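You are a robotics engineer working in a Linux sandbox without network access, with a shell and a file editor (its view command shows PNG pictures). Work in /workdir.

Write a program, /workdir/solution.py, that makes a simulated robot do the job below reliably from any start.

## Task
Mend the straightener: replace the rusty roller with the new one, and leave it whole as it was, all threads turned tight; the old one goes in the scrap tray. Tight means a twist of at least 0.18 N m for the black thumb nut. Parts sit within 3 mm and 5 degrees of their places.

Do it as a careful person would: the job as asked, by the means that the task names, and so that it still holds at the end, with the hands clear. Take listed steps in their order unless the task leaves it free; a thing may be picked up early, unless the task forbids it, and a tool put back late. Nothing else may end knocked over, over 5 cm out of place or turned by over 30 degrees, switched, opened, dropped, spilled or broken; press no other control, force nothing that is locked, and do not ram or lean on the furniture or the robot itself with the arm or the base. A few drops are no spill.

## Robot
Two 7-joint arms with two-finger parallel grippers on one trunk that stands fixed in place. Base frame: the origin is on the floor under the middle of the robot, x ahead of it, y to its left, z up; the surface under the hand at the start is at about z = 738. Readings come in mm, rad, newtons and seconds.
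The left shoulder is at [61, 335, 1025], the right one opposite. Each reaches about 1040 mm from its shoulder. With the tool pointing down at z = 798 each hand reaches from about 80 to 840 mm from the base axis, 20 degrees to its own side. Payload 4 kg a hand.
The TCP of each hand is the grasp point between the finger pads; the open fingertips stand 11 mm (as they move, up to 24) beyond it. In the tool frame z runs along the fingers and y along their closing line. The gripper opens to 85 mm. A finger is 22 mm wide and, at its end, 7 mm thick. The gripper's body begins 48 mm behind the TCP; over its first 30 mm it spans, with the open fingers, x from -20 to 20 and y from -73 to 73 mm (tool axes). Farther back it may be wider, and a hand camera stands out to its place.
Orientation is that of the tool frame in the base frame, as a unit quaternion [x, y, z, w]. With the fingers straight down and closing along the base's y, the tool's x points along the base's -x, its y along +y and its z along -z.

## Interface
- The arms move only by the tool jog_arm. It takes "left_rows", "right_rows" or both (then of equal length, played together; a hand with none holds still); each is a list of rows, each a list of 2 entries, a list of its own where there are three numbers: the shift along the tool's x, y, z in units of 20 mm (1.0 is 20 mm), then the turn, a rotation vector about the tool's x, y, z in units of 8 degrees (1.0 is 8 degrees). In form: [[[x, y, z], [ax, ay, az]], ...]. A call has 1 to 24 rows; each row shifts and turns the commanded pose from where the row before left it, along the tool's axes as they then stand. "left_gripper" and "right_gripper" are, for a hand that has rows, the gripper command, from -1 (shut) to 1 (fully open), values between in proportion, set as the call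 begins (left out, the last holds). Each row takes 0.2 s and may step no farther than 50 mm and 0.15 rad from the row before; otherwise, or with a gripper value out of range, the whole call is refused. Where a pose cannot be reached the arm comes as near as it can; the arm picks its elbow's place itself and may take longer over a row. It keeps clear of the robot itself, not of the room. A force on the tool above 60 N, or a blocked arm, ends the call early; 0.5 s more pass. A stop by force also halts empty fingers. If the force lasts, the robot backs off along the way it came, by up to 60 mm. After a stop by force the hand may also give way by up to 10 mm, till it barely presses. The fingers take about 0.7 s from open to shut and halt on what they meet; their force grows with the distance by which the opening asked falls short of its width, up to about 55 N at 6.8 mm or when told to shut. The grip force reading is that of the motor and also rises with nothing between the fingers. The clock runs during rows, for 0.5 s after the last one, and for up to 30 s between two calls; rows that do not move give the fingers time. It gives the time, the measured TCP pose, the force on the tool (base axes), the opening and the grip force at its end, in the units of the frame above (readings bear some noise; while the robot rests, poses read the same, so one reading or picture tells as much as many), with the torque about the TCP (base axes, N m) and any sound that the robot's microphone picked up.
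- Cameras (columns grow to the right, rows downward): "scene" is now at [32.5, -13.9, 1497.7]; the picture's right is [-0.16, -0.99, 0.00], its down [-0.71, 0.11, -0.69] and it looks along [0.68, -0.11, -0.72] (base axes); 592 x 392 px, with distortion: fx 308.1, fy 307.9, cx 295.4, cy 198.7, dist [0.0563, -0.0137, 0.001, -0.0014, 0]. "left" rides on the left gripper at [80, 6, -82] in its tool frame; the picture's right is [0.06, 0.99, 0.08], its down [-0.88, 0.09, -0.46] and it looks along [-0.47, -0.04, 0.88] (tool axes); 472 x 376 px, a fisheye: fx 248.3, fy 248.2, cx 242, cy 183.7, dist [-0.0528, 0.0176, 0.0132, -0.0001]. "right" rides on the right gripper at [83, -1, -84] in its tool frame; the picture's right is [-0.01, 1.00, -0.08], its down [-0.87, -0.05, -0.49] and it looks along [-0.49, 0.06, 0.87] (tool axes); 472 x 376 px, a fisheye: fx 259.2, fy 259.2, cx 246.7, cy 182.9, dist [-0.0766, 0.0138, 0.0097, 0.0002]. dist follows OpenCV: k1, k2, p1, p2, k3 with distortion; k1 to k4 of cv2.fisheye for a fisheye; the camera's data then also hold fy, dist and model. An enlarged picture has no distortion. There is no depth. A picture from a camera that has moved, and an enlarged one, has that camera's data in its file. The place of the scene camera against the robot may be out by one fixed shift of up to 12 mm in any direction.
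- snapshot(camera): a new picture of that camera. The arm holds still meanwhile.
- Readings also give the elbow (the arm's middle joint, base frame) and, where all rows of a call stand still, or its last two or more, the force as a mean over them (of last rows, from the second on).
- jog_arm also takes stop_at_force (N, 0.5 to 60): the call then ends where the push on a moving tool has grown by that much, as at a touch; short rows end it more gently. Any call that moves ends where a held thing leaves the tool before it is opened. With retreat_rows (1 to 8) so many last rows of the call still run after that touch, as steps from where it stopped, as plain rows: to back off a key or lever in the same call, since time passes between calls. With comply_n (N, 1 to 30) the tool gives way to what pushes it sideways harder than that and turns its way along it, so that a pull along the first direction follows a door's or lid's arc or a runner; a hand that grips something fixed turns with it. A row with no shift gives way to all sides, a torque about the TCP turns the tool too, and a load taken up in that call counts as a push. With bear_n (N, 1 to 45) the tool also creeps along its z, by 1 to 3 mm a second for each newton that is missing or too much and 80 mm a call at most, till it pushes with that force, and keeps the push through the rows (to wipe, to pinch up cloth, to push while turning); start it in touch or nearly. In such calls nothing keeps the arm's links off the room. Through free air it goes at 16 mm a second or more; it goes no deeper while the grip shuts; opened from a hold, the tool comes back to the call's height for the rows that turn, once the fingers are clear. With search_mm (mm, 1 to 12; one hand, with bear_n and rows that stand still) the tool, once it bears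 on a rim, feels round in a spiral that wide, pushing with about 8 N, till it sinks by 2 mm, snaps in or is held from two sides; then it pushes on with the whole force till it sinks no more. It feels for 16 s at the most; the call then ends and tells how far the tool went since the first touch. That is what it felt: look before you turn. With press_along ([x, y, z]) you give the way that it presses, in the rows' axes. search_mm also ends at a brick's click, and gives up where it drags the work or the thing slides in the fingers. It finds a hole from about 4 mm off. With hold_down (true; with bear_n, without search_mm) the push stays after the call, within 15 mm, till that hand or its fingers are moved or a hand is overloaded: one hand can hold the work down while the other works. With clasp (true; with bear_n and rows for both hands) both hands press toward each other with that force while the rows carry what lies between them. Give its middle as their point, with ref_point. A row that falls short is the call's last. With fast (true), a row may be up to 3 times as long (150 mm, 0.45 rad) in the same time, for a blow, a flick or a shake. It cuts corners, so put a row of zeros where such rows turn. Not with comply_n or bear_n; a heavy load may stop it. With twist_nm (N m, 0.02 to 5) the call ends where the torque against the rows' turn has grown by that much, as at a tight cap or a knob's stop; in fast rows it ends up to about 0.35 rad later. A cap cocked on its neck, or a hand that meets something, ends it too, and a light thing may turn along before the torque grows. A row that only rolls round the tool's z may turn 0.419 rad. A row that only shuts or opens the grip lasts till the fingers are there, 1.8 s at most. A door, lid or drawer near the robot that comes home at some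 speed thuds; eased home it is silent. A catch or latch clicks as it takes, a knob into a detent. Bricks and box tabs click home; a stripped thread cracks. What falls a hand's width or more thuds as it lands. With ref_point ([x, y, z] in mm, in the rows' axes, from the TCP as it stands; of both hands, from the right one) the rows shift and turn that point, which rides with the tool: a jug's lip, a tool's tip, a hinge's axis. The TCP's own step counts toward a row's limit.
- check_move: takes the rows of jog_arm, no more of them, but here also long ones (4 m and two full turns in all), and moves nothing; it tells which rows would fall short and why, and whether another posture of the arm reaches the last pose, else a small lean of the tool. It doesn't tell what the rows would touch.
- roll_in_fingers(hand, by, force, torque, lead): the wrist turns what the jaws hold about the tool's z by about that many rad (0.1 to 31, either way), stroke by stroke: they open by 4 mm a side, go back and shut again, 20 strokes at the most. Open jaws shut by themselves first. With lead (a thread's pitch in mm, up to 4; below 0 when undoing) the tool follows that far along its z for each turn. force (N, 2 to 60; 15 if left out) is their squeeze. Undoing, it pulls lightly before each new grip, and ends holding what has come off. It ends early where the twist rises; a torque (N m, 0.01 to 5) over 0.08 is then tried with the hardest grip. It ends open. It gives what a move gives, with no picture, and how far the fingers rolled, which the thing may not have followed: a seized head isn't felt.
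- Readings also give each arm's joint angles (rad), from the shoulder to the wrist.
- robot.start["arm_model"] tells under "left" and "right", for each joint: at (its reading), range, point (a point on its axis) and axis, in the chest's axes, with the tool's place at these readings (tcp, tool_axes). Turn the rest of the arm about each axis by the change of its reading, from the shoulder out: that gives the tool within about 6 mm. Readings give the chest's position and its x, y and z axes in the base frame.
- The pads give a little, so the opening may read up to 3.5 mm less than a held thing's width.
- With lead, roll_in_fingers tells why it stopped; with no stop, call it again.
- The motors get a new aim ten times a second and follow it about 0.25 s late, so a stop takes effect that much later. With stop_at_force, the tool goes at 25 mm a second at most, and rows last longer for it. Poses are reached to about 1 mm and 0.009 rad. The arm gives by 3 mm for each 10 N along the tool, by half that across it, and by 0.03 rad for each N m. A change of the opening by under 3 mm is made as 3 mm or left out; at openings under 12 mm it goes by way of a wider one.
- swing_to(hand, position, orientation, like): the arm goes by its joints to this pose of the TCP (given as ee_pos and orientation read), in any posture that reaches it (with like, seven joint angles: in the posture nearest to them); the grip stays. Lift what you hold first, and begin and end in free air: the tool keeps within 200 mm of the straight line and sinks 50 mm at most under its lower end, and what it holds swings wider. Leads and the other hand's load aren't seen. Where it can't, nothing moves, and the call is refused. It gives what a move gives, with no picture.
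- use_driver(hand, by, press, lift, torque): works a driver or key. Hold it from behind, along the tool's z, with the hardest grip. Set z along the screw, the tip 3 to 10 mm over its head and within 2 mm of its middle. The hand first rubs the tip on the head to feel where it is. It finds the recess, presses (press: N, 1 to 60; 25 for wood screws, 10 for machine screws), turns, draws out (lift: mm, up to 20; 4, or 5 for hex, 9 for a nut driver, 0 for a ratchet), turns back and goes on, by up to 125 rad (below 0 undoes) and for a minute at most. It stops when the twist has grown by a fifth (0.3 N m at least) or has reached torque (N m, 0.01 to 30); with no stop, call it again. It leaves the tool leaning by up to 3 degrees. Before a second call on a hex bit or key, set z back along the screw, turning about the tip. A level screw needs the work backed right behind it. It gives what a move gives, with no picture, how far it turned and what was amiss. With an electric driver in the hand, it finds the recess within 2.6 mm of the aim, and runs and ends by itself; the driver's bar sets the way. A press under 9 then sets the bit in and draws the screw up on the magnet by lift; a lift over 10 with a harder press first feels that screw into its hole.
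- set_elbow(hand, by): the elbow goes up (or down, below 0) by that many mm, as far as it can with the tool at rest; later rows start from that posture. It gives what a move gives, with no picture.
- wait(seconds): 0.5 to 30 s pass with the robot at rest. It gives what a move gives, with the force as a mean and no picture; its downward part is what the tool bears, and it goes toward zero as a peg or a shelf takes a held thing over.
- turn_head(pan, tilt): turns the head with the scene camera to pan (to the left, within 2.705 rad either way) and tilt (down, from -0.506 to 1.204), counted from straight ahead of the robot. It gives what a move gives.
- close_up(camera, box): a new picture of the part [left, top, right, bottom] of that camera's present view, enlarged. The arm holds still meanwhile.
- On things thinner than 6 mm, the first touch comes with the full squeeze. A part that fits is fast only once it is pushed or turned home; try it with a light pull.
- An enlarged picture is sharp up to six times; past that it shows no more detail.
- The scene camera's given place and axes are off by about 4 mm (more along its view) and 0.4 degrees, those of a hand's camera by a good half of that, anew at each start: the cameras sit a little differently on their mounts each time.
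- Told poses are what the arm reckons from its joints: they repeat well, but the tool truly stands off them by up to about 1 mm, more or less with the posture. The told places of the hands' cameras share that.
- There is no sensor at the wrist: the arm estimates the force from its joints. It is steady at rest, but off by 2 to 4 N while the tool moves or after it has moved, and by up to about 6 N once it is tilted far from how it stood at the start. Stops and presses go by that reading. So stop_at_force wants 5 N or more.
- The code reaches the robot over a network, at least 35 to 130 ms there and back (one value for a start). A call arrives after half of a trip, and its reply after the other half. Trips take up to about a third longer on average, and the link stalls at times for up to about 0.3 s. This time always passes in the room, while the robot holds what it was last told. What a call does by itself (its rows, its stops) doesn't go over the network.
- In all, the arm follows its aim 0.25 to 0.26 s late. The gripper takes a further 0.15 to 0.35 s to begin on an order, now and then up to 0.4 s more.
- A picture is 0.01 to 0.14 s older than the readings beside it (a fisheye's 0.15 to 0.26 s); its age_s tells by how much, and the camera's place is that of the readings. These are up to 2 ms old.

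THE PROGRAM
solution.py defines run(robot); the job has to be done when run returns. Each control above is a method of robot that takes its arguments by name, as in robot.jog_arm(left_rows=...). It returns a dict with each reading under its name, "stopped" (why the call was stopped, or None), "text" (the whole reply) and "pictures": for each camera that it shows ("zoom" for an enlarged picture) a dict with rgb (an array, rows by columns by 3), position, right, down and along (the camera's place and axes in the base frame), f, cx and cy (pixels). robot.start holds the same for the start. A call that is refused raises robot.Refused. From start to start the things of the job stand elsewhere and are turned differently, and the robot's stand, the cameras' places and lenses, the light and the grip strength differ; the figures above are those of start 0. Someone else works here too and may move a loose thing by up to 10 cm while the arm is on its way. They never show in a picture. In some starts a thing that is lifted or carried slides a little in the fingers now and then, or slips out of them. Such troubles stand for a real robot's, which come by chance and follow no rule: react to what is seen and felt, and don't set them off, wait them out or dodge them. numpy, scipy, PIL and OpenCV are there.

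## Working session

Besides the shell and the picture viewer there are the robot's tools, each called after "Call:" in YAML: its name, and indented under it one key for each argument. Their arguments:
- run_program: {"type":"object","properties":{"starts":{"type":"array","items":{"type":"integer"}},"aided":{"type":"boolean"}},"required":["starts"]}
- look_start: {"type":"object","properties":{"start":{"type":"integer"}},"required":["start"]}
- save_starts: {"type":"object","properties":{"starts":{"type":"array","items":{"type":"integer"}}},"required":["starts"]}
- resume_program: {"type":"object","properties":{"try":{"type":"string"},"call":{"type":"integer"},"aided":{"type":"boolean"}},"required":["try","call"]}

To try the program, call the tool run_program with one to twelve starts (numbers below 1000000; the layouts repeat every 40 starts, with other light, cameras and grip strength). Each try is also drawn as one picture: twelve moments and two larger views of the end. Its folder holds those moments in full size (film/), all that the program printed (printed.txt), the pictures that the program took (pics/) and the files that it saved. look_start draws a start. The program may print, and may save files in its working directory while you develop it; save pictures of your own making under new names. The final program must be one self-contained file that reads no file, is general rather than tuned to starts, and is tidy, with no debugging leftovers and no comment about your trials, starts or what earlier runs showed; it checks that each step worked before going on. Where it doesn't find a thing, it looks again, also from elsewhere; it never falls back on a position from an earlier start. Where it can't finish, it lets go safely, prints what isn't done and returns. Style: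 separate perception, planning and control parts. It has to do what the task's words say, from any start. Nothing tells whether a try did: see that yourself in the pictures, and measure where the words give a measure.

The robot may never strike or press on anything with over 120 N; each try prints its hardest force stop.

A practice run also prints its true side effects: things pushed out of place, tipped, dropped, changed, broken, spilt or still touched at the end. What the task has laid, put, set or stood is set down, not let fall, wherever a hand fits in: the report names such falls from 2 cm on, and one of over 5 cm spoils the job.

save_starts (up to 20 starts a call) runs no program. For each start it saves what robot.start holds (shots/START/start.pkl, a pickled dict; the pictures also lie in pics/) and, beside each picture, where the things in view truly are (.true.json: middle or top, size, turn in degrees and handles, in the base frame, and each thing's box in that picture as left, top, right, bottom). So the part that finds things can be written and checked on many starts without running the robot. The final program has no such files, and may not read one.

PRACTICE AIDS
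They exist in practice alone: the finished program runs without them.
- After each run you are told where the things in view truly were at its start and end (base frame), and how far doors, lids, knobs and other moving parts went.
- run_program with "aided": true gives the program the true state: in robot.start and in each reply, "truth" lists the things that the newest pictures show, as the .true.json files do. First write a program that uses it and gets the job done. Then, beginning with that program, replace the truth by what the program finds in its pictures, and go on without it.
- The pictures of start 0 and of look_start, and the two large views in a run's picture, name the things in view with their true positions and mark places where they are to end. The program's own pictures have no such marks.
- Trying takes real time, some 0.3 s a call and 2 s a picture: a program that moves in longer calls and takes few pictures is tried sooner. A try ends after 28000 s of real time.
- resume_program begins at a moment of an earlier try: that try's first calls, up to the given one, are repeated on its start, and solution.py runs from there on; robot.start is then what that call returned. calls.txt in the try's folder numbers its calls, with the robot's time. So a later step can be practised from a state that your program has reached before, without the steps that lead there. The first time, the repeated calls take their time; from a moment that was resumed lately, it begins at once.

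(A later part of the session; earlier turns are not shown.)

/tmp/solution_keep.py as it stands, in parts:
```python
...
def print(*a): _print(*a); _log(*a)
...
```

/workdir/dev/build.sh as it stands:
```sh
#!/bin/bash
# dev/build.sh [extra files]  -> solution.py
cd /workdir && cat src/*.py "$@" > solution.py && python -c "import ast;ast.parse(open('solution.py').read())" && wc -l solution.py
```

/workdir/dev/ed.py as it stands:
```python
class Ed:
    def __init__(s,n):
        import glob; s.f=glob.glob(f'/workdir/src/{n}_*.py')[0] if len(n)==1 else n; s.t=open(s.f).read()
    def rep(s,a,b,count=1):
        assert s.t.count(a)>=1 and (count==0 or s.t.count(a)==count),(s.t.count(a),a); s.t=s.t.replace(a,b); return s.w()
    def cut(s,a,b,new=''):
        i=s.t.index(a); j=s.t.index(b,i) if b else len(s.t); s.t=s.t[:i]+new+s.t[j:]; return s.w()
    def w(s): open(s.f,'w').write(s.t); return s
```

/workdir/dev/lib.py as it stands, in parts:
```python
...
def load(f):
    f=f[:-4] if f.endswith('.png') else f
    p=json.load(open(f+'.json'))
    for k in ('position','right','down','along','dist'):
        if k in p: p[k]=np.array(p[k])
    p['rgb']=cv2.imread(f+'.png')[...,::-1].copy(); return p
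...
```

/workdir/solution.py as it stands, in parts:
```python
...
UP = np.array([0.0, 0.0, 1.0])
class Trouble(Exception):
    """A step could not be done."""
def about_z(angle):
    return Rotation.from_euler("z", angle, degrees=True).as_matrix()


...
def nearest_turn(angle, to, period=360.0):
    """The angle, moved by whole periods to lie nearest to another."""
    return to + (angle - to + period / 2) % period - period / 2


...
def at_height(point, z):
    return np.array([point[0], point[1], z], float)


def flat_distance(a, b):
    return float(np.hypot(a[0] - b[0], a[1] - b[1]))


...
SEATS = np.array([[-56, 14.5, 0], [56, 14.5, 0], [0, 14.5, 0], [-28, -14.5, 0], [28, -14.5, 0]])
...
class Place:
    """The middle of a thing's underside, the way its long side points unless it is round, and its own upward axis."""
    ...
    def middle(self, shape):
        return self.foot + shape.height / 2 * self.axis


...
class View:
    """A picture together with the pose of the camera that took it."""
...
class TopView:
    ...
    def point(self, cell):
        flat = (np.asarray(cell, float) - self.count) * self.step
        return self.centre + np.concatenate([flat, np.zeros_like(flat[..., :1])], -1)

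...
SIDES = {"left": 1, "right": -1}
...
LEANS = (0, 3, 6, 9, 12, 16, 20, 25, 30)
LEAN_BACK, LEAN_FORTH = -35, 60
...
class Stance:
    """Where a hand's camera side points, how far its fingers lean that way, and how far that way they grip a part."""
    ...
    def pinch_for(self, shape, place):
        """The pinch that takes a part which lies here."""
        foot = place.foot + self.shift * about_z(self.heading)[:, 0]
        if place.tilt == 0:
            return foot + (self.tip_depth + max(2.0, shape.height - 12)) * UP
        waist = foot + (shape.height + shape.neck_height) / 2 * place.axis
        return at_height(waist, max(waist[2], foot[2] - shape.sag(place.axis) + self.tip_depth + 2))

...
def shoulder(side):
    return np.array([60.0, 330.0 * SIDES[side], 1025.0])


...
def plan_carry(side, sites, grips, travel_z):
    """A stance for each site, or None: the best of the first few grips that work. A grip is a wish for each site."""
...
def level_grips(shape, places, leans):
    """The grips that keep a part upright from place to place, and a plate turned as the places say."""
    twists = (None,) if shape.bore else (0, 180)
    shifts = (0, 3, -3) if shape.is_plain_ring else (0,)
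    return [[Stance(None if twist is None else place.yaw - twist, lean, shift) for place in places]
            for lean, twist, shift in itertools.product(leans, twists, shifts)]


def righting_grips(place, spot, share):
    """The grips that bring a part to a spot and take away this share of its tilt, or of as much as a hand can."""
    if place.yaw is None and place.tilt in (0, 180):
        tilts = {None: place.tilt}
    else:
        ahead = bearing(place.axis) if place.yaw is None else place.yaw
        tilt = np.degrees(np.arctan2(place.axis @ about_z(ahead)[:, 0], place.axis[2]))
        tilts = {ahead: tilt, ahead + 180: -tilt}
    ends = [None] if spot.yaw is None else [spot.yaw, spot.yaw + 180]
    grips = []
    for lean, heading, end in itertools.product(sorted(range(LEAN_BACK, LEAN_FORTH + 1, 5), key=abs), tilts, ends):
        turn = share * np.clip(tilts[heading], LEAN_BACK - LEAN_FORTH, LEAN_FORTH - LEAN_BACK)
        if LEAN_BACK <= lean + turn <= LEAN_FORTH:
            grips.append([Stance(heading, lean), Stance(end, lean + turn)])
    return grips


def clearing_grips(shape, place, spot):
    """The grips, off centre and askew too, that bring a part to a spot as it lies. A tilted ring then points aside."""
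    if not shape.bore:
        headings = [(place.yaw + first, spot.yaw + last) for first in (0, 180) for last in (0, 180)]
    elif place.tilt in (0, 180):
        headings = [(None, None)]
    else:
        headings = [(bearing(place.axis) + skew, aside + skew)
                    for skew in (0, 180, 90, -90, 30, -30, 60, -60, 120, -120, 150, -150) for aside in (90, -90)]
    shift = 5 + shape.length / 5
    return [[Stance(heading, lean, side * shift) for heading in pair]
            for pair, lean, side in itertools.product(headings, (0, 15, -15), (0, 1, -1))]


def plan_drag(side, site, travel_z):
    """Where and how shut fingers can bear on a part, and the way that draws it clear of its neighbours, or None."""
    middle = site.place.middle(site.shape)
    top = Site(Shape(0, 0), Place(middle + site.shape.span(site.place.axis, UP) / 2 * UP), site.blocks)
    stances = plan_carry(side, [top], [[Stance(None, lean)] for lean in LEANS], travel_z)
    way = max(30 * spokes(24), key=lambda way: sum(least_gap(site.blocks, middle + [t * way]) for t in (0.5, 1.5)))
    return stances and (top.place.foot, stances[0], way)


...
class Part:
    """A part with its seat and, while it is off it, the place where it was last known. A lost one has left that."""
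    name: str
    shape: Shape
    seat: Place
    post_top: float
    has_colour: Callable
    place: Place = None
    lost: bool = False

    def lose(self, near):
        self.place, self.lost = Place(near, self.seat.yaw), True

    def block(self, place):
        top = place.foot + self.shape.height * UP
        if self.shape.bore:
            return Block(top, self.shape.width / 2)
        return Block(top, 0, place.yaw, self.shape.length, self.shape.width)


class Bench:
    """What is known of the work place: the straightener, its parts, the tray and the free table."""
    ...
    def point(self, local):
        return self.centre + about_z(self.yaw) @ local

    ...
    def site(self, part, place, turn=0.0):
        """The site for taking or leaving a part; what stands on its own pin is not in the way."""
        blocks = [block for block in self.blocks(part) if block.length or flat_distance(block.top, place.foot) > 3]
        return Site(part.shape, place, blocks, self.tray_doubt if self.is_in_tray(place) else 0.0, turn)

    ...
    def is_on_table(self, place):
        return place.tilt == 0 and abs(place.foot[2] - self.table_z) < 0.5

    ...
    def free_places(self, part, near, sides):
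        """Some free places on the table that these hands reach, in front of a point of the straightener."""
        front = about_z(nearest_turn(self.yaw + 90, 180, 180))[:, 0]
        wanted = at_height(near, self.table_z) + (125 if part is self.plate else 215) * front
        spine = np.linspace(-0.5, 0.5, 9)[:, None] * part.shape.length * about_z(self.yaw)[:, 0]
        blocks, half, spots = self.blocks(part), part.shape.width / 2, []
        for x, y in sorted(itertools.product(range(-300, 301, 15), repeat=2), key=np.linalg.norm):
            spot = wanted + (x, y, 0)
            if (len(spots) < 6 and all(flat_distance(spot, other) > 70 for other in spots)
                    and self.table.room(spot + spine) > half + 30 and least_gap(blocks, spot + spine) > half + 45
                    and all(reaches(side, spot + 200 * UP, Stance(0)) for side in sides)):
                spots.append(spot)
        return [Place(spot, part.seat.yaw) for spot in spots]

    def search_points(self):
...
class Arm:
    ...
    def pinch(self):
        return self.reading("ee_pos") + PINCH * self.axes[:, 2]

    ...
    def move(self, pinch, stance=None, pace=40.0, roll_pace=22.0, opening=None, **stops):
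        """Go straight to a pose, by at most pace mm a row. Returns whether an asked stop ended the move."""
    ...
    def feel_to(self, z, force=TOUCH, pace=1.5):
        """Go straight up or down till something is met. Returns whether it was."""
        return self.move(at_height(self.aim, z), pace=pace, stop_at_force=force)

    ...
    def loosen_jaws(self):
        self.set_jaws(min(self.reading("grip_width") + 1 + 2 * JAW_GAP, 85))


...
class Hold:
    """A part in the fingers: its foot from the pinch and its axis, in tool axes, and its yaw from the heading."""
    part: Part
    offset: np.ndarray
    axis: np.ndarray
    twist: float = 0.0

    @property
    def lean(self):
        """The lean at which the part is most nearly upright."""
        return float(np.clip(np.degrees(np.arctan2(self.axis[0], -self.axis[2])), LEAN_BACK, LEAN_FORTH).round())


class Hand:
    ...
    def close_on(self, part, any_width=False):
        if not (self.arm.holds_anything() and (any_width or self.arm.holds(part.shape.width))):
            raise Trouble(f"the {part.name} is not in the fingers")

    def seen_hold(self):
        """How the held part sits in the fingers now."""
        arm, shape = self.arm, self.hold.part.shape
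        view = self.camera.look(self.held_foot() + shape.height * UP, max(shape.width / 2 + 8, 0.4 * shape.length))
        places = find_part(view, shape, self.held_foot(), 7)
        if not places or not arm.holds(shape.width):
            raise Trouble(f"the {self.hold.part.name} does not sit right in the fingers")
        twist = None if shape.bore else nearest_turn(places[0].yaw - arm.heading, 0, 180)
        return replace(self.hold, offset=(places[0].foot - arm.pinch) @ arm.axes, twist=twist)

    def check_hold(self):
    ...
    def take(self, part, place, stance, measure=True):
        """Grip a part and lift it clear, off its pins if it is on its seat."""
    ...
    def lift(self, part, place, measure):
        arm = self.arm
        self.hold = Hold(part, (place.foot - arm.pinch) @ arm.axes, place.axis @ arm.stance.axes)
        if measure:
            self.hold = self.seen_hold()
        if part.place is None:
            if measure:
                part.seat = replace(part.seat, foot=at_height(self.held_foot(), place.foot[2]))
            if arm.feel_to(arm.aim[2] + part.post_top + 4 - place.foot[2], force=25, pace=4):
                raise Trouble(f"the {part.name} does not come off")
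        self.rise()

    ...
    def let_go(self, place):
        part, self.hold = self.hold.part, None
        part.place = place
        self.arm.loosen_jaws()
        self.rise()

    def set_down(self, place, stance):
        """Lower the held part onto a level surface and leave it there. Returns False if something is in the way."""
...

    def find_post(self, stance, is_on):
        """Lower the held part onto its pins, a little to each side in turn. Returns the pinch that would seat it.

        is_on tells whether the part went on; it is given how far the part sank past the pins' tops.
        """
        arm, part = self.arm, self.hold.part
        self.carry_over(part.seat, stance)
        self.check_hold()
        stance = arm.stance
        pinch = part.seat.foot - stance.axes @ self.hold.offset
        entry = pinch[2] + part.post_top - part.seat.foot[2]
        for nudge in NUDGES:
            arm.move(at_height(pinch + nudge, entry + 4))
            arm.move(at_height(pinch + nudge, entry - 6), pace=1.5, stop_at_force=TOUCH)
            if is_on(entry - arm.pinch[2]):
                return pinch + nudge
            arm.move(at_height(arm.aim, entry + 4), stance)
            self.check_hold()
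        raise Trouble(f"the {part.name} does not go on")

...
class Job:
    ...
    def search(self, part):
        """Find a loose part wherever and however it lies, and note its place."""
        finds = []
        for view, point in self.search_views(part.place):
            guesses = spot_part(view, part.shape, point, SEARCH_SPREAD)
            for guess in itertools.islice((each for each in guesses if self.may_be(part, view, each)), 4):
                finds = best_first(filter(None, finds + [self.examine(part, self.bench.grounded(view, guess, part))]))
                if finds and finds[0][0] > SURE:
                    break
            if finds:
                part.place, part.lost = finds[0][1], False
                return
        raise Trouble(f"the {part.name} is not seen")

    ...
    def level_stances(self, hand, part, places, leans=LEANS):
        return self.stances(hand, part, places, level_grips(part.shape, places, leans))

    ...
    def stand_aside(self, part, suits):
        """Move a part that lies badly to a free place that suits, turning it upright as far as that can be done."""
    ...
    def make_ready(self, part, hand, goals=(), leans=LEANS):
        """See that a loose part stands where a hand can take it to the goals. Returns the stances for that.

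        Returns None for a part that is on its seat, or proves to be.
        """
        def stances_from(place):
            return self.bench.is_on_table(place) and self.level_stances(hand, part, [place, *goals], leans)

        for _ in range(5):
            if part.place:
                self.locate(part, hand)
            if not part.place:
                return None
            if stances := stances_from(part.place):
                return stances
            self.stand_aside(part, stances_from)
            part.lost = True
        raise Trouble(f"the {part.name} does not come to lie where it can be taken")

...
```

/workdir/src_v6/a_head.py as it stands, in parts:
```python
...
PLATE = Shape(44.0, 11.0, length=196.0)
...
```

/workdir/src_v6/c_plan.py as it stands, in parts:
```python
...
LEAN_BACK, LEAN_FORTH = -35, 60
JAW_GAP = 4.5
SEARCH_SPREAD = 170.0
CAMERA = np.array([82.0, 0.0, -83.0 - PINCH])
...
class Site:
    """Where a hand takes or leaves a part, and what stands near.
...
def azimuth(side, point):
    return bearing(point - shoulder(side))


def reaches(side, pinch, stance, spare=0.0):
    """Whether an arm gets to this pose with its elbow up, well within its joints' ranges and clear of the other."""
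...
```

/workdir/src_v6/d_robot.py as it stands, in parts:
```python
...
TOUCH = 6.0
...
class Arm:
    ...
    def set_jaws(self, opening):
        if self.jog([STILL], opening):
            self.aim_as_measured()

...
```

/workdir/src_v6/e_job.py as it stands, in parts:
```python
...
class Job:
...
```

View /workdir/pics/p1012.png

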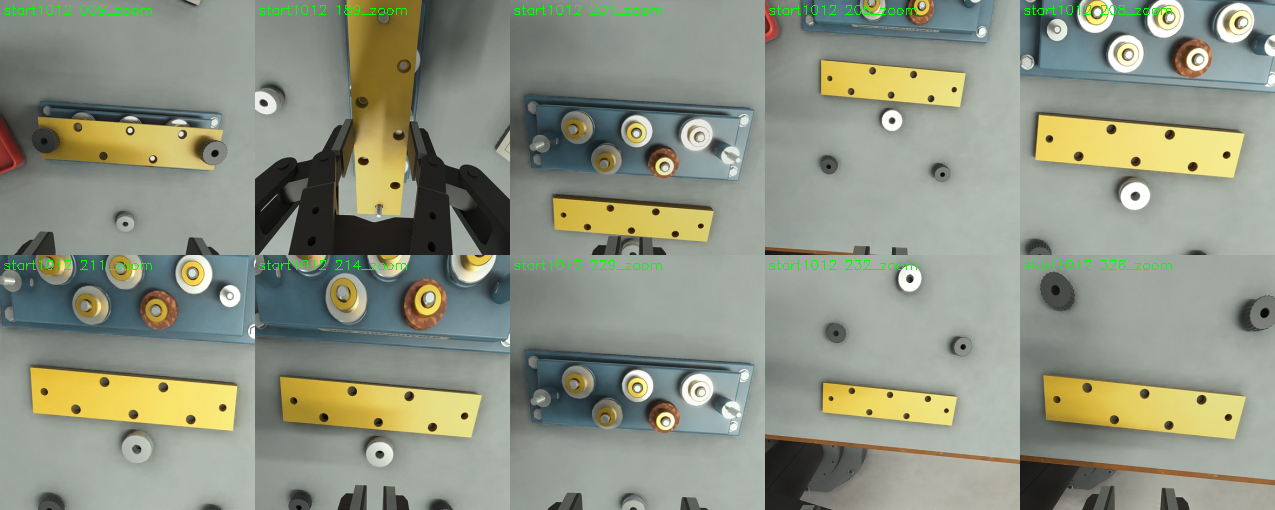

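```bash
cd /workdir && cp solution.py dev/solution_run030.py
dev/py - <<'E'
from ed import Ed
c=Ed('c')
if 'turning_grips' not in c.t:
    c.rep('''    ends = [None] if spot.yaw is None else [spot.yaw, spot.yaw + 180]
    grips = []
    for lean, heading, end in itertools.product(sorted(range(LEAN_BACK, LEAN_FORTH + 1, 5), key=abs), tilts, ends):
''','''    grips = []
    for lean, heading in itertools.product(sorted(range(LEAN_BACK, LEAN_FORTH + 1, 5), key=abs), tilts):
        end = None if spot.yaw is None else heading + spot.yaw - place.yaw
''')
    c.rep('''[(place.yaw + first, spot.yaw + last) for first in (0, 180) for last in (0, 180)]''','''[(place.yaw + twist, spot.yaw + twist) for twist in (0, 180)]''')
    c.rep('''def plan_drag(''','''def plan_turn_over(side, site):
    """Two stances, a quarter turn apart, that take a plate near one end and leave it turned end over end, or None."""
    place, shift = site.place, site.shape.length / 2 - 45
    grips = [[Stance(heading, lean, shift), Stance(heading, lean + 90, -shift)]
             for heading in (place.yaw, place.yaw + 180) for lean in (LEAN_BACK, LEAN_FORTH - 90)]
    return plan_carry(side, [site, site], grips, place.foot[2] + site.shape.length)


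def plan_drag(''')
    c.rep('''    lost: bool = False

    def lose(self, near):
        self.place, self.lost = Place(near, self.seat.yaw), True
''','''    lost: bool = False
    overturned: bool = False

    def lose(self, near):
        self.place, self.lost = Place(near, (self.place or self.seat).yaw), True

    def find_at(self, place):
        """Note where the part was found. A plate whose holes now point the other way has rolled over."""
        if place.yaw is not None and abs(nearest_turn(place.yaw - self.place.yaw, 0)) > 90:
            self.overturned = not self.overturned
        self.place, self.lost = place, False
''')
    c.rep('''        return [Place(spot, part.seat.yaw) for spot in spots]
''','''        yaws = [None] if part.shape.bore else [self.yaw, self.yaw + 180]
        return [Place(spot, yaw) for spot in spots for yaw in yaws]
''')
    d=Ed('d')
    d.rep('    twist: float = 0.0\n','    twist: float\n')
    d.rep('''    def seen_hold(self):''','''    def hold_at(self, part, place):
        """The hold on a part that is in the fingers at this place."""
        arm = self.arm
        twist = None if place.yaw is None else place.yaw - arm.heading
        return Hold(part, (place.foot - arm.pinch) @ arm.axes, place.axis @ arm.stance.axes, twist)

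    def seen_hold(self):''')
    d.rep('''        twist = None if shape.bore else nearest_turn(places[0].yaw - arm.heading, 0, 180)
        return replace(self.hold, offset=(places[0].foot - arm.pinch) @ arm.axes, twist=twist)
''','''        return self.hold_at(self.hold.part, places[0])
''')
    d.rep('''        self.hold = Hold(part, (place.foot - arm.pinch) @ arm.axes, place.axis @ arm.stance.axes)
        if measure''','''        self.hold = self.hold_at(part, place)
        if measure''')
    d.rep('''        part, self.hold = self.hold.part, None
        part.place = place
''','''        if place and place.yaw is not None:
            place = replace(place, yaw=self.arm.heading + self.hold.twist)
        self.hold.part.place, self.hold = place, None
''')
    d.rep('''    def find_post(self''','''    def turn_over(self, plate, first, last):
        """Turn a plate over where it lies: stand it on one end, grip it from its other face, and lay it down."""
        arm, shape, place = self.arm, plate.shape, plate.place
        taking, leaving = ((stance.pinch_for(shape, place) - place.middle(shape)) @ stance.axes
                           for stance in (first, last))
        standing = place.foot + shape.length / 2 * UP
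        release, regrip = standing + last.axes @ taking, standing + first.axes @ leaving
        self.take(plate, place, first, measure=False)
        for stance in (first, last):
            arm.move(release + 25 * UP, stance)
        if not arm.feel_to(release[2] - 8) or abs(arm.pinch[2] - release[2]) > 4:
            raise Trouble(f"the {plate.name} does not stand on its end")
        arm.loosen_jaws()
        plate.overturned = False
        arm.move(regrip, first)
        self.close_on(plate)
        for stance in (first, last):
            arm.move(regrip + 25 * UP, stance)
        self.hold = self.hold_at(plate, replace(place, foot=place.foot + arm.pinch - last.pinch_for(shape, place)))
        if not self.set_down(place, last):
            raise Trouble(f"the {plate.name} does not lie down")

    def find_post(self''')
    e=Ed('e')
    e.rep('''                part.place, part.lost = finds[0][1], False
                return
''','''                return part.find_at(finds[0][1])
''')
    e.rep('''            return self.bench.is_on_table(place) and self.level_stances(hand, part, [place, *goals], leans)

        for _ in range(5):''','''            if not self.bench.is_on_table(place):
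                return None
            if part.overturned:
                return plan_turn_over(hand.side, self.bench.site(part, place))
            return self.level_stances(hand, part, [place, *goals], leans)

        for _ in range(5):''')
    e.rep('''            if stances := stances_from(part.place):
                return stances
            self.stand_aside(part, stances_from)
            part.lost = True
''','''            stances = stances_from(part.place)
            if not stances:
                self.stand_aside(part, stances_from)
            elif part.overturned:
                hand.turn_over(part, *stances)
            else:
                return stances
            part.lost = True
''')
E
cat src/*.py > /tmp/sol.py && python -c "import ast;ast.parse(open('/tmp/sol.py').read())" && awk 'length>120' /tmp/sol.py
cat > /tmp/flip.py <<'E'
import sys; sys.path.insert(0,'/tmp')
from sol import *
import json,pickle
for s in range(40):
    st=pickle.load(open(f'shots/{s}/start.pkl','rb')); T=[]
    for c in ('scene','left','right'):
        t=json.load(open(f'shots/{s}/pics/000_{c}.true.json')); T+=t if isinstance(t,list) else t['things']
    pl=[t for t in T if 'plate' in t['name']][0]; k=pl['size'][0]/196; top=np.array([*pl['centre'][:2],pl['foot_top_z'][1]])
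    b=Bench(top+k*SEATS@about_z(pl['yaw']).T,View(st['pictures']['scene']))
    tr=[t for t in T if t['name']=='scrap'][0]; b.tray=Place(at_height(tr['top'],b.table_z+29),tr['yaw']); b.tray_doubt=0
    rs=[t for t in T if t['name']=='roller' and t['centre'][2]<pl['centre'][2]-45]
    b.new.place=Place(at_height(rs[0]['centre'] if rs else b.centre+(80,0,0),b.table_z))
    for n in b.nuts: n.place=b.free_places(n,n.seat.foot,['right'])[0]
    p=b.plate; side='right'
    fell=Place(b.point(np.array([0,-95*k,0])),b.yaw+180); p.place=fell
    near=min(b.studs,key=lambda x:flat_distance(x,shoulder(side))); spots=b.free_places(p,near,SIDES)
    carry=lambda pls,g:plan_carry(side,[b.site(p,x) for x in pls],g,b.travel_z)
    seatable=lambda x:bool(carry([x,p.seat],level_grips(p.shape,[x,p.seat],LEANS)))
    ok=[x for x in spots if plan_turn_over(side,b.site(p,x))]
    here=plan_turn_over(side,b.site(p,fell))
    go=fell if here else next((x for x in ok if carry([fell,x],righting_grips(fell,x,1))),None)
    then=go and (seatable(go) or ('via' if any(seatable(x) and carry([go,x],righting_grips(go,x,1)) for x in spots) else None))
    print(s,'here' if here else '',len(ok),'/',len(spots),'->',then,end=' | ')
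E
python /tmp/flip.py
```

```text
0  0 / 12 -> None | 1  0 / 12 -> None | 2 here 4 / 12 -> True | 3  0 / 12 -> None | 4  0 / 10 -> None | 5  0 / 12 -> None | 6 here 4 / 12 -> True | 7  0 / 8 -> None | 8  0 / 12 -> None | 9  0 / 10 -> None | 10  0 / 12 -> None | 11  0 / 6 -> None | 12 here 0 / 10 -> None | 13  0 / 12 -> None | 14  0 / 12 -> None | 15  0 / 12 -> None | 16 here 2 / 8 -> True | 17  0 / 10 -> None | 18  2 / 12 -> True | 19  0 / 0 -> None | 20  0 / 12 -> None | 21  0 / 10 -> None | 22  0 / 12 -> None | 23  0 / 10 -> None | 24  0 / 8 -> None | 25  0 / 10 -> None | 26 here 2 / 12 -> True | 27  0 / 12 -> None | 28 here 0 / 12 -> True | 29 here 0 / 10 -> True | 30  0 / 12 -> None | 31  0 / 12 -> None | 32  0 / 12 -> None | 33  0 / 8 -> None | 34  0 / 12 -> None | 35  2 / 12 -> True | 36  2 / 12 -> True | 37  2 / 10 -> True | 38  0 / 12 -> None | 39 here 0 / 8 -> True | 
```

```bash
cd /workdir && python - <<'E'
import sys; sys.path.insert(0,'/tmp')
from sol import *
hs=range(-120,150,10)
for side in SIDES:
  for x,y in ((400,-300),(480,-300),(560,-300),(400,-120),(480,-120),(560,-120),(480,0)):
    row=[]
    for lean in (-35,-30):
        row.append([h for h in hs if all(reaches(side,np.array([x,y,z]),Stance(h,l)) for z in (753,936) for l in (lean,0,lean+90))])
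    print(side,x,y,row)
site=Site(PLATE,Place(np.array([480,-120,740.]),-90.),[])
for l in (-35,-30,55,60): print(l,[[h for h in hs if reaches('right',np.array([480,-120,z]),Stance(h,l))] for z in (753,936)])
E
```

```text
left 400 -300 [[], []]
left 480 -300 [[], []]
left 560 -300 [[], []]
left 400 -120 [[20], [20]]
left 480 -120 [[], []]
left 560 -120 [[], []]
left 480 0 [[-120, -110, 40], [-120, 40]]
right 400 -300 [[], []]
right 480 -300 [[], []]
right 560 -300 [[-110, -100, -90, -80, 90, 100, 110], [-100, -90, 100, 110]]
right 400 -120 [[], []]
right 480 -120 [[], []]
right 560 -120 [[-80, -70, -60, -50, 100, 110, 120, 130], [-80, -70, -60, 100, 110, 120]]
right 480 0 [[-40, 110, 120, 130, 140], [-40, 120, 130, 140]]
-35 [[-90, -80, -70, -60, -50, -40, -30, -20, -10, 0, 10, 20, 30, 40, 50, 60, 70, 80, 90, 100, 110, 120, 130, 140], [-90, -80, -70, -60, -50, -40, -30, -20, -10, 0, 50, 60, 70, 80, 90, 100, 110, 120, 130, 140]]
-30 [[-90, -80, -70, -60, -50, -40, -30, -20, -10, 0, 10, 20, 30, 40, 50, 60, 70, 80, 90, 100, 110, 120, 130, 140], [-90, -80, -70, -60, -50, -40, -30, -20, -10, 0, 10, 20, 30, 40, 50, 60, 70, 80, 90, 100, 110, 120, 130, 140]]
55 [[], [-90, -80, -70, -60, -50, -40, -30, -20, 70, 80, 90, 100, 110, 120, 130, 140]]
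60 [[], [-80, -70, -60, -50, -40, -30, 80, 90, 100, 110, 120, 130, 140]]
```

```bash
cd /workdir && dev/py - <<'E'
from ed import Ed
c=Ed('c')
c.cut('def plan_turn_over(','def plan_drag(','''def plan_turn_over(side, site):
    """A stance that takes a lying plate, and two that hold it there on end, from either face; or None."""
    foot, length = site.place.foot, site.shape.length
    grips = [[Stance(site.place.yaw + twist, LEAN_BACK, length / 5)] for twist in (0, 180)]
    lying = plan_carry(side, [site], grips, foot[2] + length + HEADROOM)
    on_end = [Stance(azimuth(side, foot) + turn, LEAN_BACK + 90) for turn in (90, -90)]
    if lying and all(reaches(side, foot + z * UP, each) for each in on_end for z in (0.7 * length, length + HEADROOM)):
        return *lying, *on_end
    return None


''')
if 'HEADROOM =' not in c.t: c.rep('JAW_GAP = 4.5\n','JAW_GAP, HEADROOM = 4.5, 30.0\n')
d=Ed('d')
d.cut('    def swing_round(self' if 'def swing_round' in d.t else '    def turn_over(self','    def find_post(self','''    def swing_round(self, pinch, stance):
        """Go straight up to the height of a pose, and there turn to it by way of an upright hand."""
        arm = self.arm
        arm.move(at_height(arm.aim, pinch[2]), pace=10)
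        for each in (Stance(arm.stance.heading), Stance(stance.heading), stance):
            arm.move(pinch, each, roll_pace=10)

    def turn_over(self, plate, lying, first, second):
        """Turn a plate over where it lies: stand it on one end, grip it from its other face, and lay it down."""
        arm, shape, place = self.arm, plate.shape, plate.place
        grip = (lying.pinch_for(shape, place) - place.middle(shape)) @ lying.axes
        release, regrip = (place.foot + shape.length / 2 * UP + stance.axes @ grip for stance in (first, second))
        high = place.foot[2] + shape.length + HEADROOM
        self.take(plate, place, lying, measure=False)
        self.swing_round(at_height(release, high), first)
        if arm.feel_to(release[2] + 6, force=2 * TOUCH, pace=5) or not arm.feel_to(release[2] - 10):
            raise Trouble(f"the {plate.name} does not stand on its end")
        arm.move(at_height(arm.aim, arm.pinch[2]))
        arm.loosen_jaws()
        plate.overturned, self.hold.twist = False, self.hold.twist + 180
        self.swing_round(at_height(regrip, high), second)
        arm.feel_to(regrip[2], force=2 * TOUCH, pace=5)
        self.close_on(plate)
        self.swing_round(at_height(regrip, high), lying.on_the_way)
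        if not self.set_down(place, lying):
            raise Trouble(f"the {plate.name} does not lie down")

''')
E
cat src/*.py > /tmp/sol.py && awk 'length>120' /tmp/sol.py; sed -i 's/    then=go and/    go=go and replace(go,yaw=go.yaw+180)\n    then=go and/' /tmp/flip.py; python /tmp/flip.py
```

```text
0 here 4 / 12 -> True | 1 here 6 / 12 -> True | 2 here 6 / 12 -> True | 3 here 4 / 12 -> True | 4 here 0 / 10 -> True | 5 here 6 / 12 -> True | 6 here 8 / 12 -> True | 7 here 2 / 8 -> True | 8 here 4 / 12 -> True | 9 here 4 / 10 -> True | 10 here 6 / 12 -> True | 11  0 / 6 -> None | 12 here 2 / 10 -> None | 13 here 4 / 12 -> True | 14 here 6 / 12 -> True | 15 here 2 / 12 -> True | 16 here 2 / 8 -> True | 17 here 4 / 10 -> True | 18  6 / 12 -> True | 19 here 0 / 0 -> True | 20 here 2 / 12 -> True | 21 here 4 / 10 -> True | 22 here 6 / 12 -> True | 23 here 2 / 10 -> True | 24 here 0 / 8 -> True | 25 here 2 / 10 -> True | 26 here 4 / 12 -> True | 27 here 2 / 12 -> True | 28 here 6 / 12 -> True | 29 here 2 / 10 -> True | 30 here 6 / 12 -> True | 31 here 4 / 12 -> True | 32 here 4 / 12 -> True | 33 here 2 / 8 -> True | 34 here 4 / 12 -> True | 35 here 4 / 12 -> True | 36 here 8 / 12 -> True | 37 here 6 / 10 -> True | 38 here 2 / 12 -> True | 39 here 4 / 8 -> True | 
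```

```bash
cd /workdir && dev/py - <<'E'
from ed import Ed
c=Ed('c')
c.cut('    on_end = [Stance(azimuth' if '\n    on_end = [' in c.t else '    for turn in (0, -15','def plan_drag(','''    for turn in (0, -15, 15, -30, 30) if lying else ():
        on_end = [Stance(azimuth(side, foot) + turn + half, LEAN_BACK + 90) for half in (90, -90)]
        if all(reaches(side, foot + z * UP, each) for each in on_end for z in (0.7 * length, length + HEADROOM)):
            return lying[0], *on_end
    return None


''')
E
cat src/*.py > /tmp/sol.py && awk 'length>120' /tmp/sol.py; python /tmp/flip.py; cat > dev/flipplate.py <<'E'


# ---- development: drop the plate over the straightener's edge to practise turning it back ----
_done = []
_lay_aside = Job.lay_aside
def _dropping_lay_aside(s, hand):
    if hand.hold.part is s.bench.plate and not _done:
        _done.append(1); off = np.random.default_rng().uniform(35, 55)
        front = about_z(nearest_turn(s.bench.yaw + 90, 180, 180))[:, 0]
        hand.arm.move(hand.arm.aim + off * s.bench.scale * front * 0.72); print(f'CHAOS drop plate at {0.72 * off:.0f}')
        hand.arm.set_jaws(55); hand.arm.set_jaws(0)
        raise Trouble('dropped')
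    return _lay_aside(s, hand)
Job.lay_aside = _dropping_lay_aside
_steps = Job.steps
Job.steps = lambda s: _steps(s)[:6] + [_steps(s)[11]]
E
dev/build.sh dev/shim.py dev/flipplate.py
```

```text
0 here 4 / 12 -> True | 1 here 6 / 12 -> True | 2 here 6 / 12 -> True | 3 here 4 / 12 -> True | 4 here 0 / 10 -> True | 5 here 6 / 12 -> True | 6 here 8 / 12 -> True | 7 here 2 / 8 -> True | 8 here 4 / 12 -> True | 9 here 4 / 10 -> True | 10 here 6 / 12 -> True | 11  0 / 6 -> None | 12 here 4 / 10 -> None | 13 here 4 / 12 -> True | 14 here 6 / 12 -> True | 15 here 2 / 12 -> True | 16 here 2 / 8 -> True | 17 here 4 / 10 -> True | 18 here 8 / 12 -> True | 19 here 0 / 0 -> True | 20 here 2 / 12 -> True | 21 here 4 / 10 -> True | 22 here 6 / 12 -> True | 23 here 2 / 10 -> True | 24 here 0 / 8 -> True | 25 here 2 / 10 -> True | 26 here 4 / 12 -> True | 27 here 2 / 12 -> True | 28 here 6 / 12 -> True | 29 here 4 / 10 -> True | 30 here 6 / 12 -> True | 31 here 4 / 12 -> True | 32 here 4 / 12 -> True | 33 here 2 / 8 -> True | 34 here 4 / 12 -> True | 35 here 4 / 12 -> True | 36 here 8 / 12 -> True | 37 here 6 / 10 -> True | 38 here 2 / 12 -> True | 39 here 4 / 8 -> True | 1877 solution.py
```

Call:
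run_program:
  starts: [12,11,0,4,18,19,9,24]
  aided: true

```text
start 12: the program ran to its end; ended at 624 s after 334 calls; force stops 0; side effects: none; picture: runs/031_start12/film.png
truly, at the start (base frame, mm): roller middle [688.0, -130.0, 777.0], turned -76.0 degrees; roller middle [580.0, -188.0, 745.0], turned -168.0 degrees; yellow top plate middle [708.0, -153.0, 801.0], turned -76.0 degrees; black thumb nut middle [688.0, -71.0, 815.0], turned -76.0 degrees; black thumb nut middle [728.0, -234.0, 816.0], turned 145.0 degrees; rusty roller middle [701.0, -183.0, 777.0], turned -76.0 degrees; scrap top [629.0, 59.0, 742.0], turned -52.0 degrees; scrap tray middle [629.0, 59.0, 752.0], turned -52.0 degrees
truly, at the end (base frame, mm): roller middle [709.0, -97.0, 777.0], turned -76.0 degrees; brass spacer middle [709.0, -97.0, 789.0], turned -76.0 degrees; roller middle [722.0, -150.0, 777.0], turned -76.0 degrees; brass spacer middle [722.0, -150.0, 789.0], turned -76.0 degrees; roller middle [734.0, -203.0, 777.0], turned -76.0 degrees; brass spacer middle [734.0, -203.0, 789.0], turned -76.0 degrees; roller middle [688.0, -130.0, 777.0], turned -76.0 degrees; roller middle [560.0, -190.0, 745.0], turned -163.0 degrees; yellow top plate middle [708.0, -153.0, 801.0], turned -76.0 degrees; black thumb nut middle [479.0, -122.0, 747.0], turned 79.0 degrees; black thumb nut middle [519.0, -285.0, 747.0], turned -7.0 degrees; rusty roller middle [701.0, -183.0, 777.0], turned -76.0 degrees; scrap top [629.0, 59.0, 742.0], turned -52.0 degrees
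While trying to take the top plate off: stopped in row 5 (right hand): the held thing left the tool; the commanded pose is now the measured one
CHAOS drop plate at 39
While trying to take the top plate off: dropped
While trying to take the top plate off: the top plate is not in the fingers
While trying to put the top plate on: stopped in row 3 (right hand): the held thing left the tool; the commanded pose is now the measured one
While trying to put the top plate on: the top plate is not in the fingers
The straightener is mended.

start 11: the program ran to its end; ended at 937 s after 625 calls; force stops 0; side effects: st bar was dropped, not set down; picture: runs/031_start11/film.png
truly, at the start (base frame, mm): roller middle [541.0, -62.0, 745.0], turned -101.0 degrees; roller middle [593.0, 24.0, 780.0], turned -87.0 degrees; brass spacer middle [593.0, 24.0, 793.0], turned -87.0 degrees; roller middle [596.0, -37.0, 780.0], turned -87.0 degrees; brass spacer middle [596.0, -37.0, 793.0], turned -87.0 degrees; yellow top plate middle [610.0, -6.0, 806.0], turned -87.0 degrees; black thumb nut middle [605.0, 87.0, 823.0], turned -13.0 degrees; black thumb nut middle [616.0, -98.0, 822.0], turned 87.0 degrees; scrap top [546.0, 234.0, 741.0], turned -32.0 degrees; scrap tray middle [546.0, 234.0, 752.0], turned -32.0 degrees
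truly, at the end (base frame, mm): roller middle [622.0, 55.0, 780.0], turned -87.0 degrees; brass spacer middle [622.0, 55.0, 793.0], turned -87.0 degrees; roller middle [540.0, -63.0, 745.0], turned -102.0 degrees; brass spacer middle [626.0, -5.0, 793.0], turned -87.0 degrees; roller middle [629.0, -65.0, 780.0], turned -87.0 degrees; brass spacer middle [629.0, -65.0, 793.0], turned -87.0 degrees; roller middle [593.0, 24.0, 780.0], turned -87.0 degrees; brass spacer middle [593.0, 24.0, 793.0], turned -87.0 degrees; roller middle [597.0, -37.0, 780.0], turned -86.0 degrees; brass spacer middle [597.0, -37.0, 793.0], turned -86.0 degrees; yellow top plate middle [507.0, -20.0, 751.0], turned -95.0 degrees; black thumb nut middle [390.0, 74.0, 747.0], turned -10.0 degrees; black thumb nut middle [401.0, -111.0, 747.0], turned -51.0 degrees; rusty roller middle [626.0, -5.0, 780.0], turned -87.0 degrees; scrap top [546.0, 234.0, 741.0], turned -32.0 degrees; scrap tray middle [546.0, 234.0, 752.0], turned -32.0 degrees
CHAOS drop plate at 28
While trying to take the top plate off: dropped
While trying to take the top plate off: the top plate is not seen
While trying to take the top plate off: the top plate is not seen
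While trying to take the top plate off: the top plate is not seen
While trying to take the top plate off: the top plate is not seen
While trying to take the top plate off: the top plate is not seen
While trying to take the top plate off: the top plate is not seen
While trying to take the top plate off: the top plate is not seen
Not done: take the top plate off; put the top plate on

start 0: the program ran to its end; ended at 543 s after 286 calls; force stops 0; side effects: none; picture: runs/031_start0/film.png
truly, at the start (base frame, mm): roller middle [671.0, -329.0, 745.0], turned -80.0 degrees; roller middle [684.0, -141.0, 775.0], turned -102.0 degrees; roller middle [672.0, -192.0, 775.0], turned -102.0 degrees; yellow top plate middle [691.0, -169.0, 798.0], turned -102.0 degrees; black thumb nut middle [709.0, -90.0, 813.0], turned -167.0 degrees; black thumb nut middle [674.0, -249.0, 813.0], turned 63.0 degrees; scrap top [807.0, -26.0, 742.0], turned -90.0 degrees
truly, at the end (base frame, mm): roller middle [671.0, -329.0, 745.0], turned -80.0 degrees; brass spacer middle [716.0, -121.0, 787.0], turned -102.0 degrees; roller middle [705.0, -172.0, 775.0], turned -102.0 degrees; brass spacer middle [705.0, -172.0, 787.0], turned -102.0 degrees; roller middle [693.0, -224.0, 775.0], turned -102.0 degrees; brass spacer middle [693.0, -224.0, 787.0], turned -102.0 degrees; roller middle [683.0, -141.0, 775.0], turned -106.0 degrees; brass spacer middle [683.0, -140.0, 787.0], turned -104.0 degrees; roller middle [672.0, -192.0, 775.0], turned -104.0 degrees; yellow top plate middle [692.0, -169.0, 798.0], turned -102.0 degrees; black thumb nut middle [539.0, -143.0, 746.0], turned -167.0 degrees; black thumb nut middle [464.0, -203.0, 746.0],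 turned -92.0 degrees; rusty roller middle [716.0, -121.0, 775.0], turned -102.0 degrees; scrap top [807.0, -26.0, 742.0], turned -90.0 degrees
While trying to take the first thumb nut off: stopped in row 9 (right hand): the held thing left the tool; the commanded pose is now the measured one
CHAOS drop plate at 34
While trying to take the top plate off: dropped
The straightener is mended.

start 4: the program ran to its end; ended at 673 s after 372 calls; force stops 0; side effects: none; picture: runs/031_start4/film.png
truly, at the start (base frame, mm): roller middle [627.0, -54.0, 741.0], turned 51.0 degrees; roller middle [706.0, -66.0, 771.0], turned -99.0 degrees; brass spacer middle [706.0, -66.0, 783.0], turned -99.0 degrees; roller middle [697.0, -118.0, 771.0], turned -99.0 degrees; yellow top plate middle [715.0, -95.0, 794.0], turned -99.0 degrees; black thumb nut middle [728.0, -15.0, 808.0], turned -99.0 degrees; black thumb nut middle [701.0, -175.0, 809.0], turned 118.0 degrees; scrap top [727.0, 162.0, 738.0], turned -90.0 degrees; scrap tray middle [727.0, 162.0, 749.0], turned -90.0 degrees
truly, at the end (base frame, mm): roller middle [627.0, -54.0, 741.0], turned 51.0 degrees; brass spacer middle [737.0, -45.0, 783.0], turned -99.0 degrees; roller middle [728.0, -97.0, 771.0], turned -100.0 degrees; brass spacer middle [728.0, -97.0, 783.0], turned -116.0 degrees; roller middle [720.0, -149.0, 771.0], turned -99.0 degrees; brass spacer middle [720.0, -149.0, 783.0], turned -99.0 degrees; roller middle [705.0, -66.0, 771.0], turned -100.0 degrees; brass spacer middle [705.0, -66.0, 783.0], turned -100.0 degrees; roller middle [697.0, -118.0, 771.0], turned -99.0 degrees; brass spacer middle [697.0, -118.0, 783.0], turned -99.0 degrees; yellow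 top plate middle [647.0, -83.0, 747.0], turned -106.0 degrees; black thumb nut middle [516.0, 21.0, 742.0], turned -28.0 degrees; black thumb nut middle [490.0, -139.0, 742.0], turned -22.0 degrees; rusty roller middle [737.0, -45.0, 771.0], turned -99.0 degrees; scrap top [727.0, 162.0, 738.0], turned -90.0 degrees
CHAOS drop plate at 28
While trying to take the top plate off: dropped
While trying to take the top plate off: the top plate is not in the fingers
While trying to take the top plate off: the top plate is not in the fingers
While trying to take the top plate off: the top plate is not in the fingers
While trying to take the top plate off: the top plate is not in the fingers
While trying to take the top plate off: the top plate is not in the fingers
While trying to take the top plate off: the top plate is not seen
While trying to take the top plate off: the top plate is not in the fingers
Not done: take the top plate off; put the top plate on

start 18: the program ran to its end; ended at 437 s after 221 calls; force stops 0; side effects: none; picture: runs/031_start18/film.png
truly, at the start (base frame, mm): roller middle [614.0, -153.0, 754.0], turned 134.0 degrees; roller middle [577.0, -7.0, 784.0], turned -86.0 degrees; yellow top plate middle [589.0, 20.0, 807.0], turned -86.0 degrees; black thumb nut middle [584.0, 100.0, 821.0], turned -150.0 degrees; black thumb nut middle [594.0, -60.0, 821.0], turned 70.0 degrees; rusty roller middle [574.0, 45.0, 784.0], turned -86.0 degrees; scrap top [695.0, 267.0, 751.0], turned -44.0 degrees; scrap tray middle [695.0, 267.0, 761.0], turned -44.0 degrees; leaflet middle [759.0, -80.0, 875.0], turned -85.0 degrees
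truly, at the end (base frame, mm): roller middle [599.0, 73.0, 784.0], turned -86.0 degrees; brass spacer middle [599.0, 73.0, 796.0], turned -86.0 degrees; roller middle [602.0, 21.0, 784.0], turned -86.0 degrees; brass spacer middle [602.0, 21.0, 796.0], turned -86.0 degrees; roller middle [606.0, -31.0, 784.0], turned -86.0 degrees; brass spacer middle [606.0, -31.0, 796.0], turned -86.0 degrees; roller middle [614.0, -153.0, 754.0], turned 134.0 degrees; brass spacer middle [574.0, 45.0, 796.0], turned -86.0 degrees; roller middle [578.0, -7.0, 784.0], turned -86.0 degrees; brass spacer middle [577.0, -7.0, 796.0], turned -86.0 degrees; yellow top plate middle [589.0, 21.0, 807.0], turned -86.0 degrees; black thumb nut middle [369.0, 86.0, 756.0], turned -145.0 degrees; black thumb nut middle [379.0, -74.0, 756.0], turned -149.0 degrees; rusty roller middle [574.0, 45.0, 784.0], turned -86.0 degrees; scrap top [695.0, 267.0, 751.0], turned -44.0 degrees
CHAOS drop plate at 34
While trying to take the top plate off: dropped
The straightener is mended.

start 19: the program ran to its end; ended at 838 s after 518 calls; force stops 0; side effects: none; picture: runs/031_start19/film.png
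truly, at the start (base frame, mm): roller middle [541.0, -426.0, 749.0], turned 114.0 degrees; roller middle [692.0, -201.0, 783.0], turned -98.0 degrees; brass spacer middle [692.0, -201.0, 797.0], turned -98.0 degrees; yellow top plate middle [712.0, -174.0, 809.0], turned -98.0 degrees; black thumb nut middle [724.0, -83.0, 827.0], turned -63.0 degrees; black thumb nut middle [699.0, -264.0, 826.0], turned -6.0 degrees; rusty roller middle [700.0, -142.0, 783.0], turned -98.0 degrees; scrap top [639.0, 95.0, 745.0], turned -119.0 degrees; scrap tray middle [639.0, 95.0, 755.0], turned -119.0 degrees
truly, at the end (base frame, mm): roller middle [735.0, -117.0, 783.0], turned -98.0 degrees; roller middle [727.0, -176.0, 783.0], turned -98.0 degrees; brass spacer middle [727.0, -176.0, 797.0], turned -98.0 degrees; roller middle [719.0, -235.0, 783.0], turned -98.0 degrees; brass spacer middle [719.0, -235.0, 797.0], turned -98.0 degrees; roller middle [541.0, -426.0, 749.0], turned 114.0 degrees; brass spacer middle [700.0, -142.0, 797.0], turned -98.0 degrees; roller middle [692.0, -201.0, 783.0], turned -98.0 degrees; brass spacer middle [692.0, -201.0, 797.0], turned -98.0 degrees; yellow top plate middle [478.0, -203.0, 764.0], turned 17.0 degrees; black thumb nut middle [511.0, -54.0, 751.0], turned 78.0 degrees; black thumb nut middle [486.0, -235.0, 751.0], turned 73.0 degrees; rusty roller middle [700.0, -142.0, 783.0], turned -98.0 degrees; scrap top [639.0, 95.0, 745.0], turned -119.0 degrees
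CHAOS drop plate at 28
While trying to take the top plate off: dropped
While trying to take the top plate off: the top plate does not stand on its end
While trying to take the top plate off: the top plate is not seen
While trying to take the top plate off: the top plate is not seen
While trying to take the top plate off: the top plate is not seen
While trying to take the top plate off: the top plate is not seen
While trying to take the top plate off: the top plate is not seen
While trying to take the top plate off: the top plate is not seen
Not done: take the top plate off; put the top plate on

start 9: the program ran to its end; ended at 500 s after 263 calls; force stops 0; side effects: none; picture: runs/031_start9/film.png
truly, at the start (base frame, mm): roller middle [608.0, -468.0, 749.0], turned 180.0 degrees; roller middle [628.0, -164.0, 784.0], turned -99.0 degrees; roller middle [618.0, -224.0, 784.0], turned -99.0 degrees; brass spacer middle [618.0, -224.0, 798.0], turned -99.0 degrees; yellow top plate middle [638.0, -197.0, 810.0], turned -99.0 degrees; black thumb nut middle [653.0, -105.0, 826.0], turned -99.0 degrees; black thumb nut middle [624.0, -288.0, 826.0], turned -99.0 degrees; scrap top [591.0, 110.0, 745.0], turned -78.0 degrees; scrap tray middle [591.0, 110.0, 755.0], turned -78.0 degrees
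truly, at the end (base frame, mm): roller middle [663.0, -139.0, 784.0], turned -99.0 degrees; brass spacer middle [663.0, -139.0, 798.0], turned -99.0 degrees; roller middle [654.0, -199.0, 784.0], turned -99.0 degrees; brass spacer middle [654.0, -199.0, 798.0], turned -99.0 degrees; roller middle [608.0, -468.0, 749.0], turned 180.0 degrees; brass spacer middle [644.0, -259.0, 798.0], turned -99.0 degrees; roller middle [627.0, -164.0, 784.0], turned -99.0 degrees; brass spacer middle [627.0, -164.0, 798.0], turned -99.0 degrees; roller middle [618.0, -224.0, 784.0], turned -99.0 degrees; brass spacer middle [618.0, -224.0, 798.0], turned -99.0 degrees; yellow top plate middle [638.0, -197.0, 810.0], turned -99.0 degrees; black thumb nut middle [440.0, -71.0, 751.0], turned -154.0 degrees; black thumb nut middle [411.0, -255.0, 751.0], turned -161.0 degrees; rusty roller middle [644.0, -259.0, 784.0], turned -99.0 degrees; scrap top [591.0, 110.0, 745.0], turned -78.0 degrees
CHAOS drop plate at 27
While trying to take the top plate off: dropped
The straightener is mended.

start 24: the program ran to its end; ended at 604 s after 309 calls; force stops 0; side effects: none; picture: runs/031_start24/film.png
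truly, at the start (base frame, mm): roller middle [536.0, -183.0, 747.0], turned -128.0 degrees; roller middle [621.0, -50.0, 778.0], turned -92.0 degrees; roller middle [619.0, -104.0, 778.0], turned -92.0 degrees; yellow top plate middle [634.0, -78.0, 802.0], turned -92.0 degrees; black thumb nut middle [636.0, 6.0, 816.0], turned -92.0 degrees; black thumb nut middle [631.0, -161.0, 816.0], turned -92.0 degrees; scrap top [544.0, 118.0, 744.0], turned -66.0 degrees; scrap tray middle [544.0, 118.0, 755.0], turned -66.0 degrees; leaflet middle [812.0, -181.0, 883.0], turned -93.0 degrees
truly, at the end (base frame, mm): roller middle [649.0, -24.0, 778.0], turned -92.0 degrees; brass spacer middle [649.0, -24.0, 790.0], turned -92.0 degrees; roller middle [536.0, -183.0, 747.0], turned -128.0 degrees; brass spacer middle [648.0, -78.0, 790.0], turned -92.0 degrees; roller middle [646.0, -132.0, 778.0], turned -92.0 degrees; brass spacer middle [646.0, -132.0, 790.0], turned -92.0 degrees; roller middle [621.0, -50.0, 778.0], turned -92.0 degrees; brass spacer middle [620.0, -50.0, 790.0], turned -81.0 degrees; roller middle [619.0, -104.0, 778.0], turned -92.0 degrees; brass spacer middle [619.0, -104.0, 790.0], turned -92.0 degrees; yellow top plate middle [634.0, -77.0, 802.0], turned -91.0 degrees; black thumb nut middle [421.0, 12.0, 748.0], turned -69.0 degrees; black thumb nut middle [416.0, -154.0, 748.0], turned -74.0 degrees; rusty roller middle [648.0, -78.0, 778.0], turned -92.0 degrees; scrap top [544.0, 118.0, 744.0], turned -66.0 degrees
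CHAOS drop plate at 29
While trying to take the top plate off: dropped
The straightener is mended.
```

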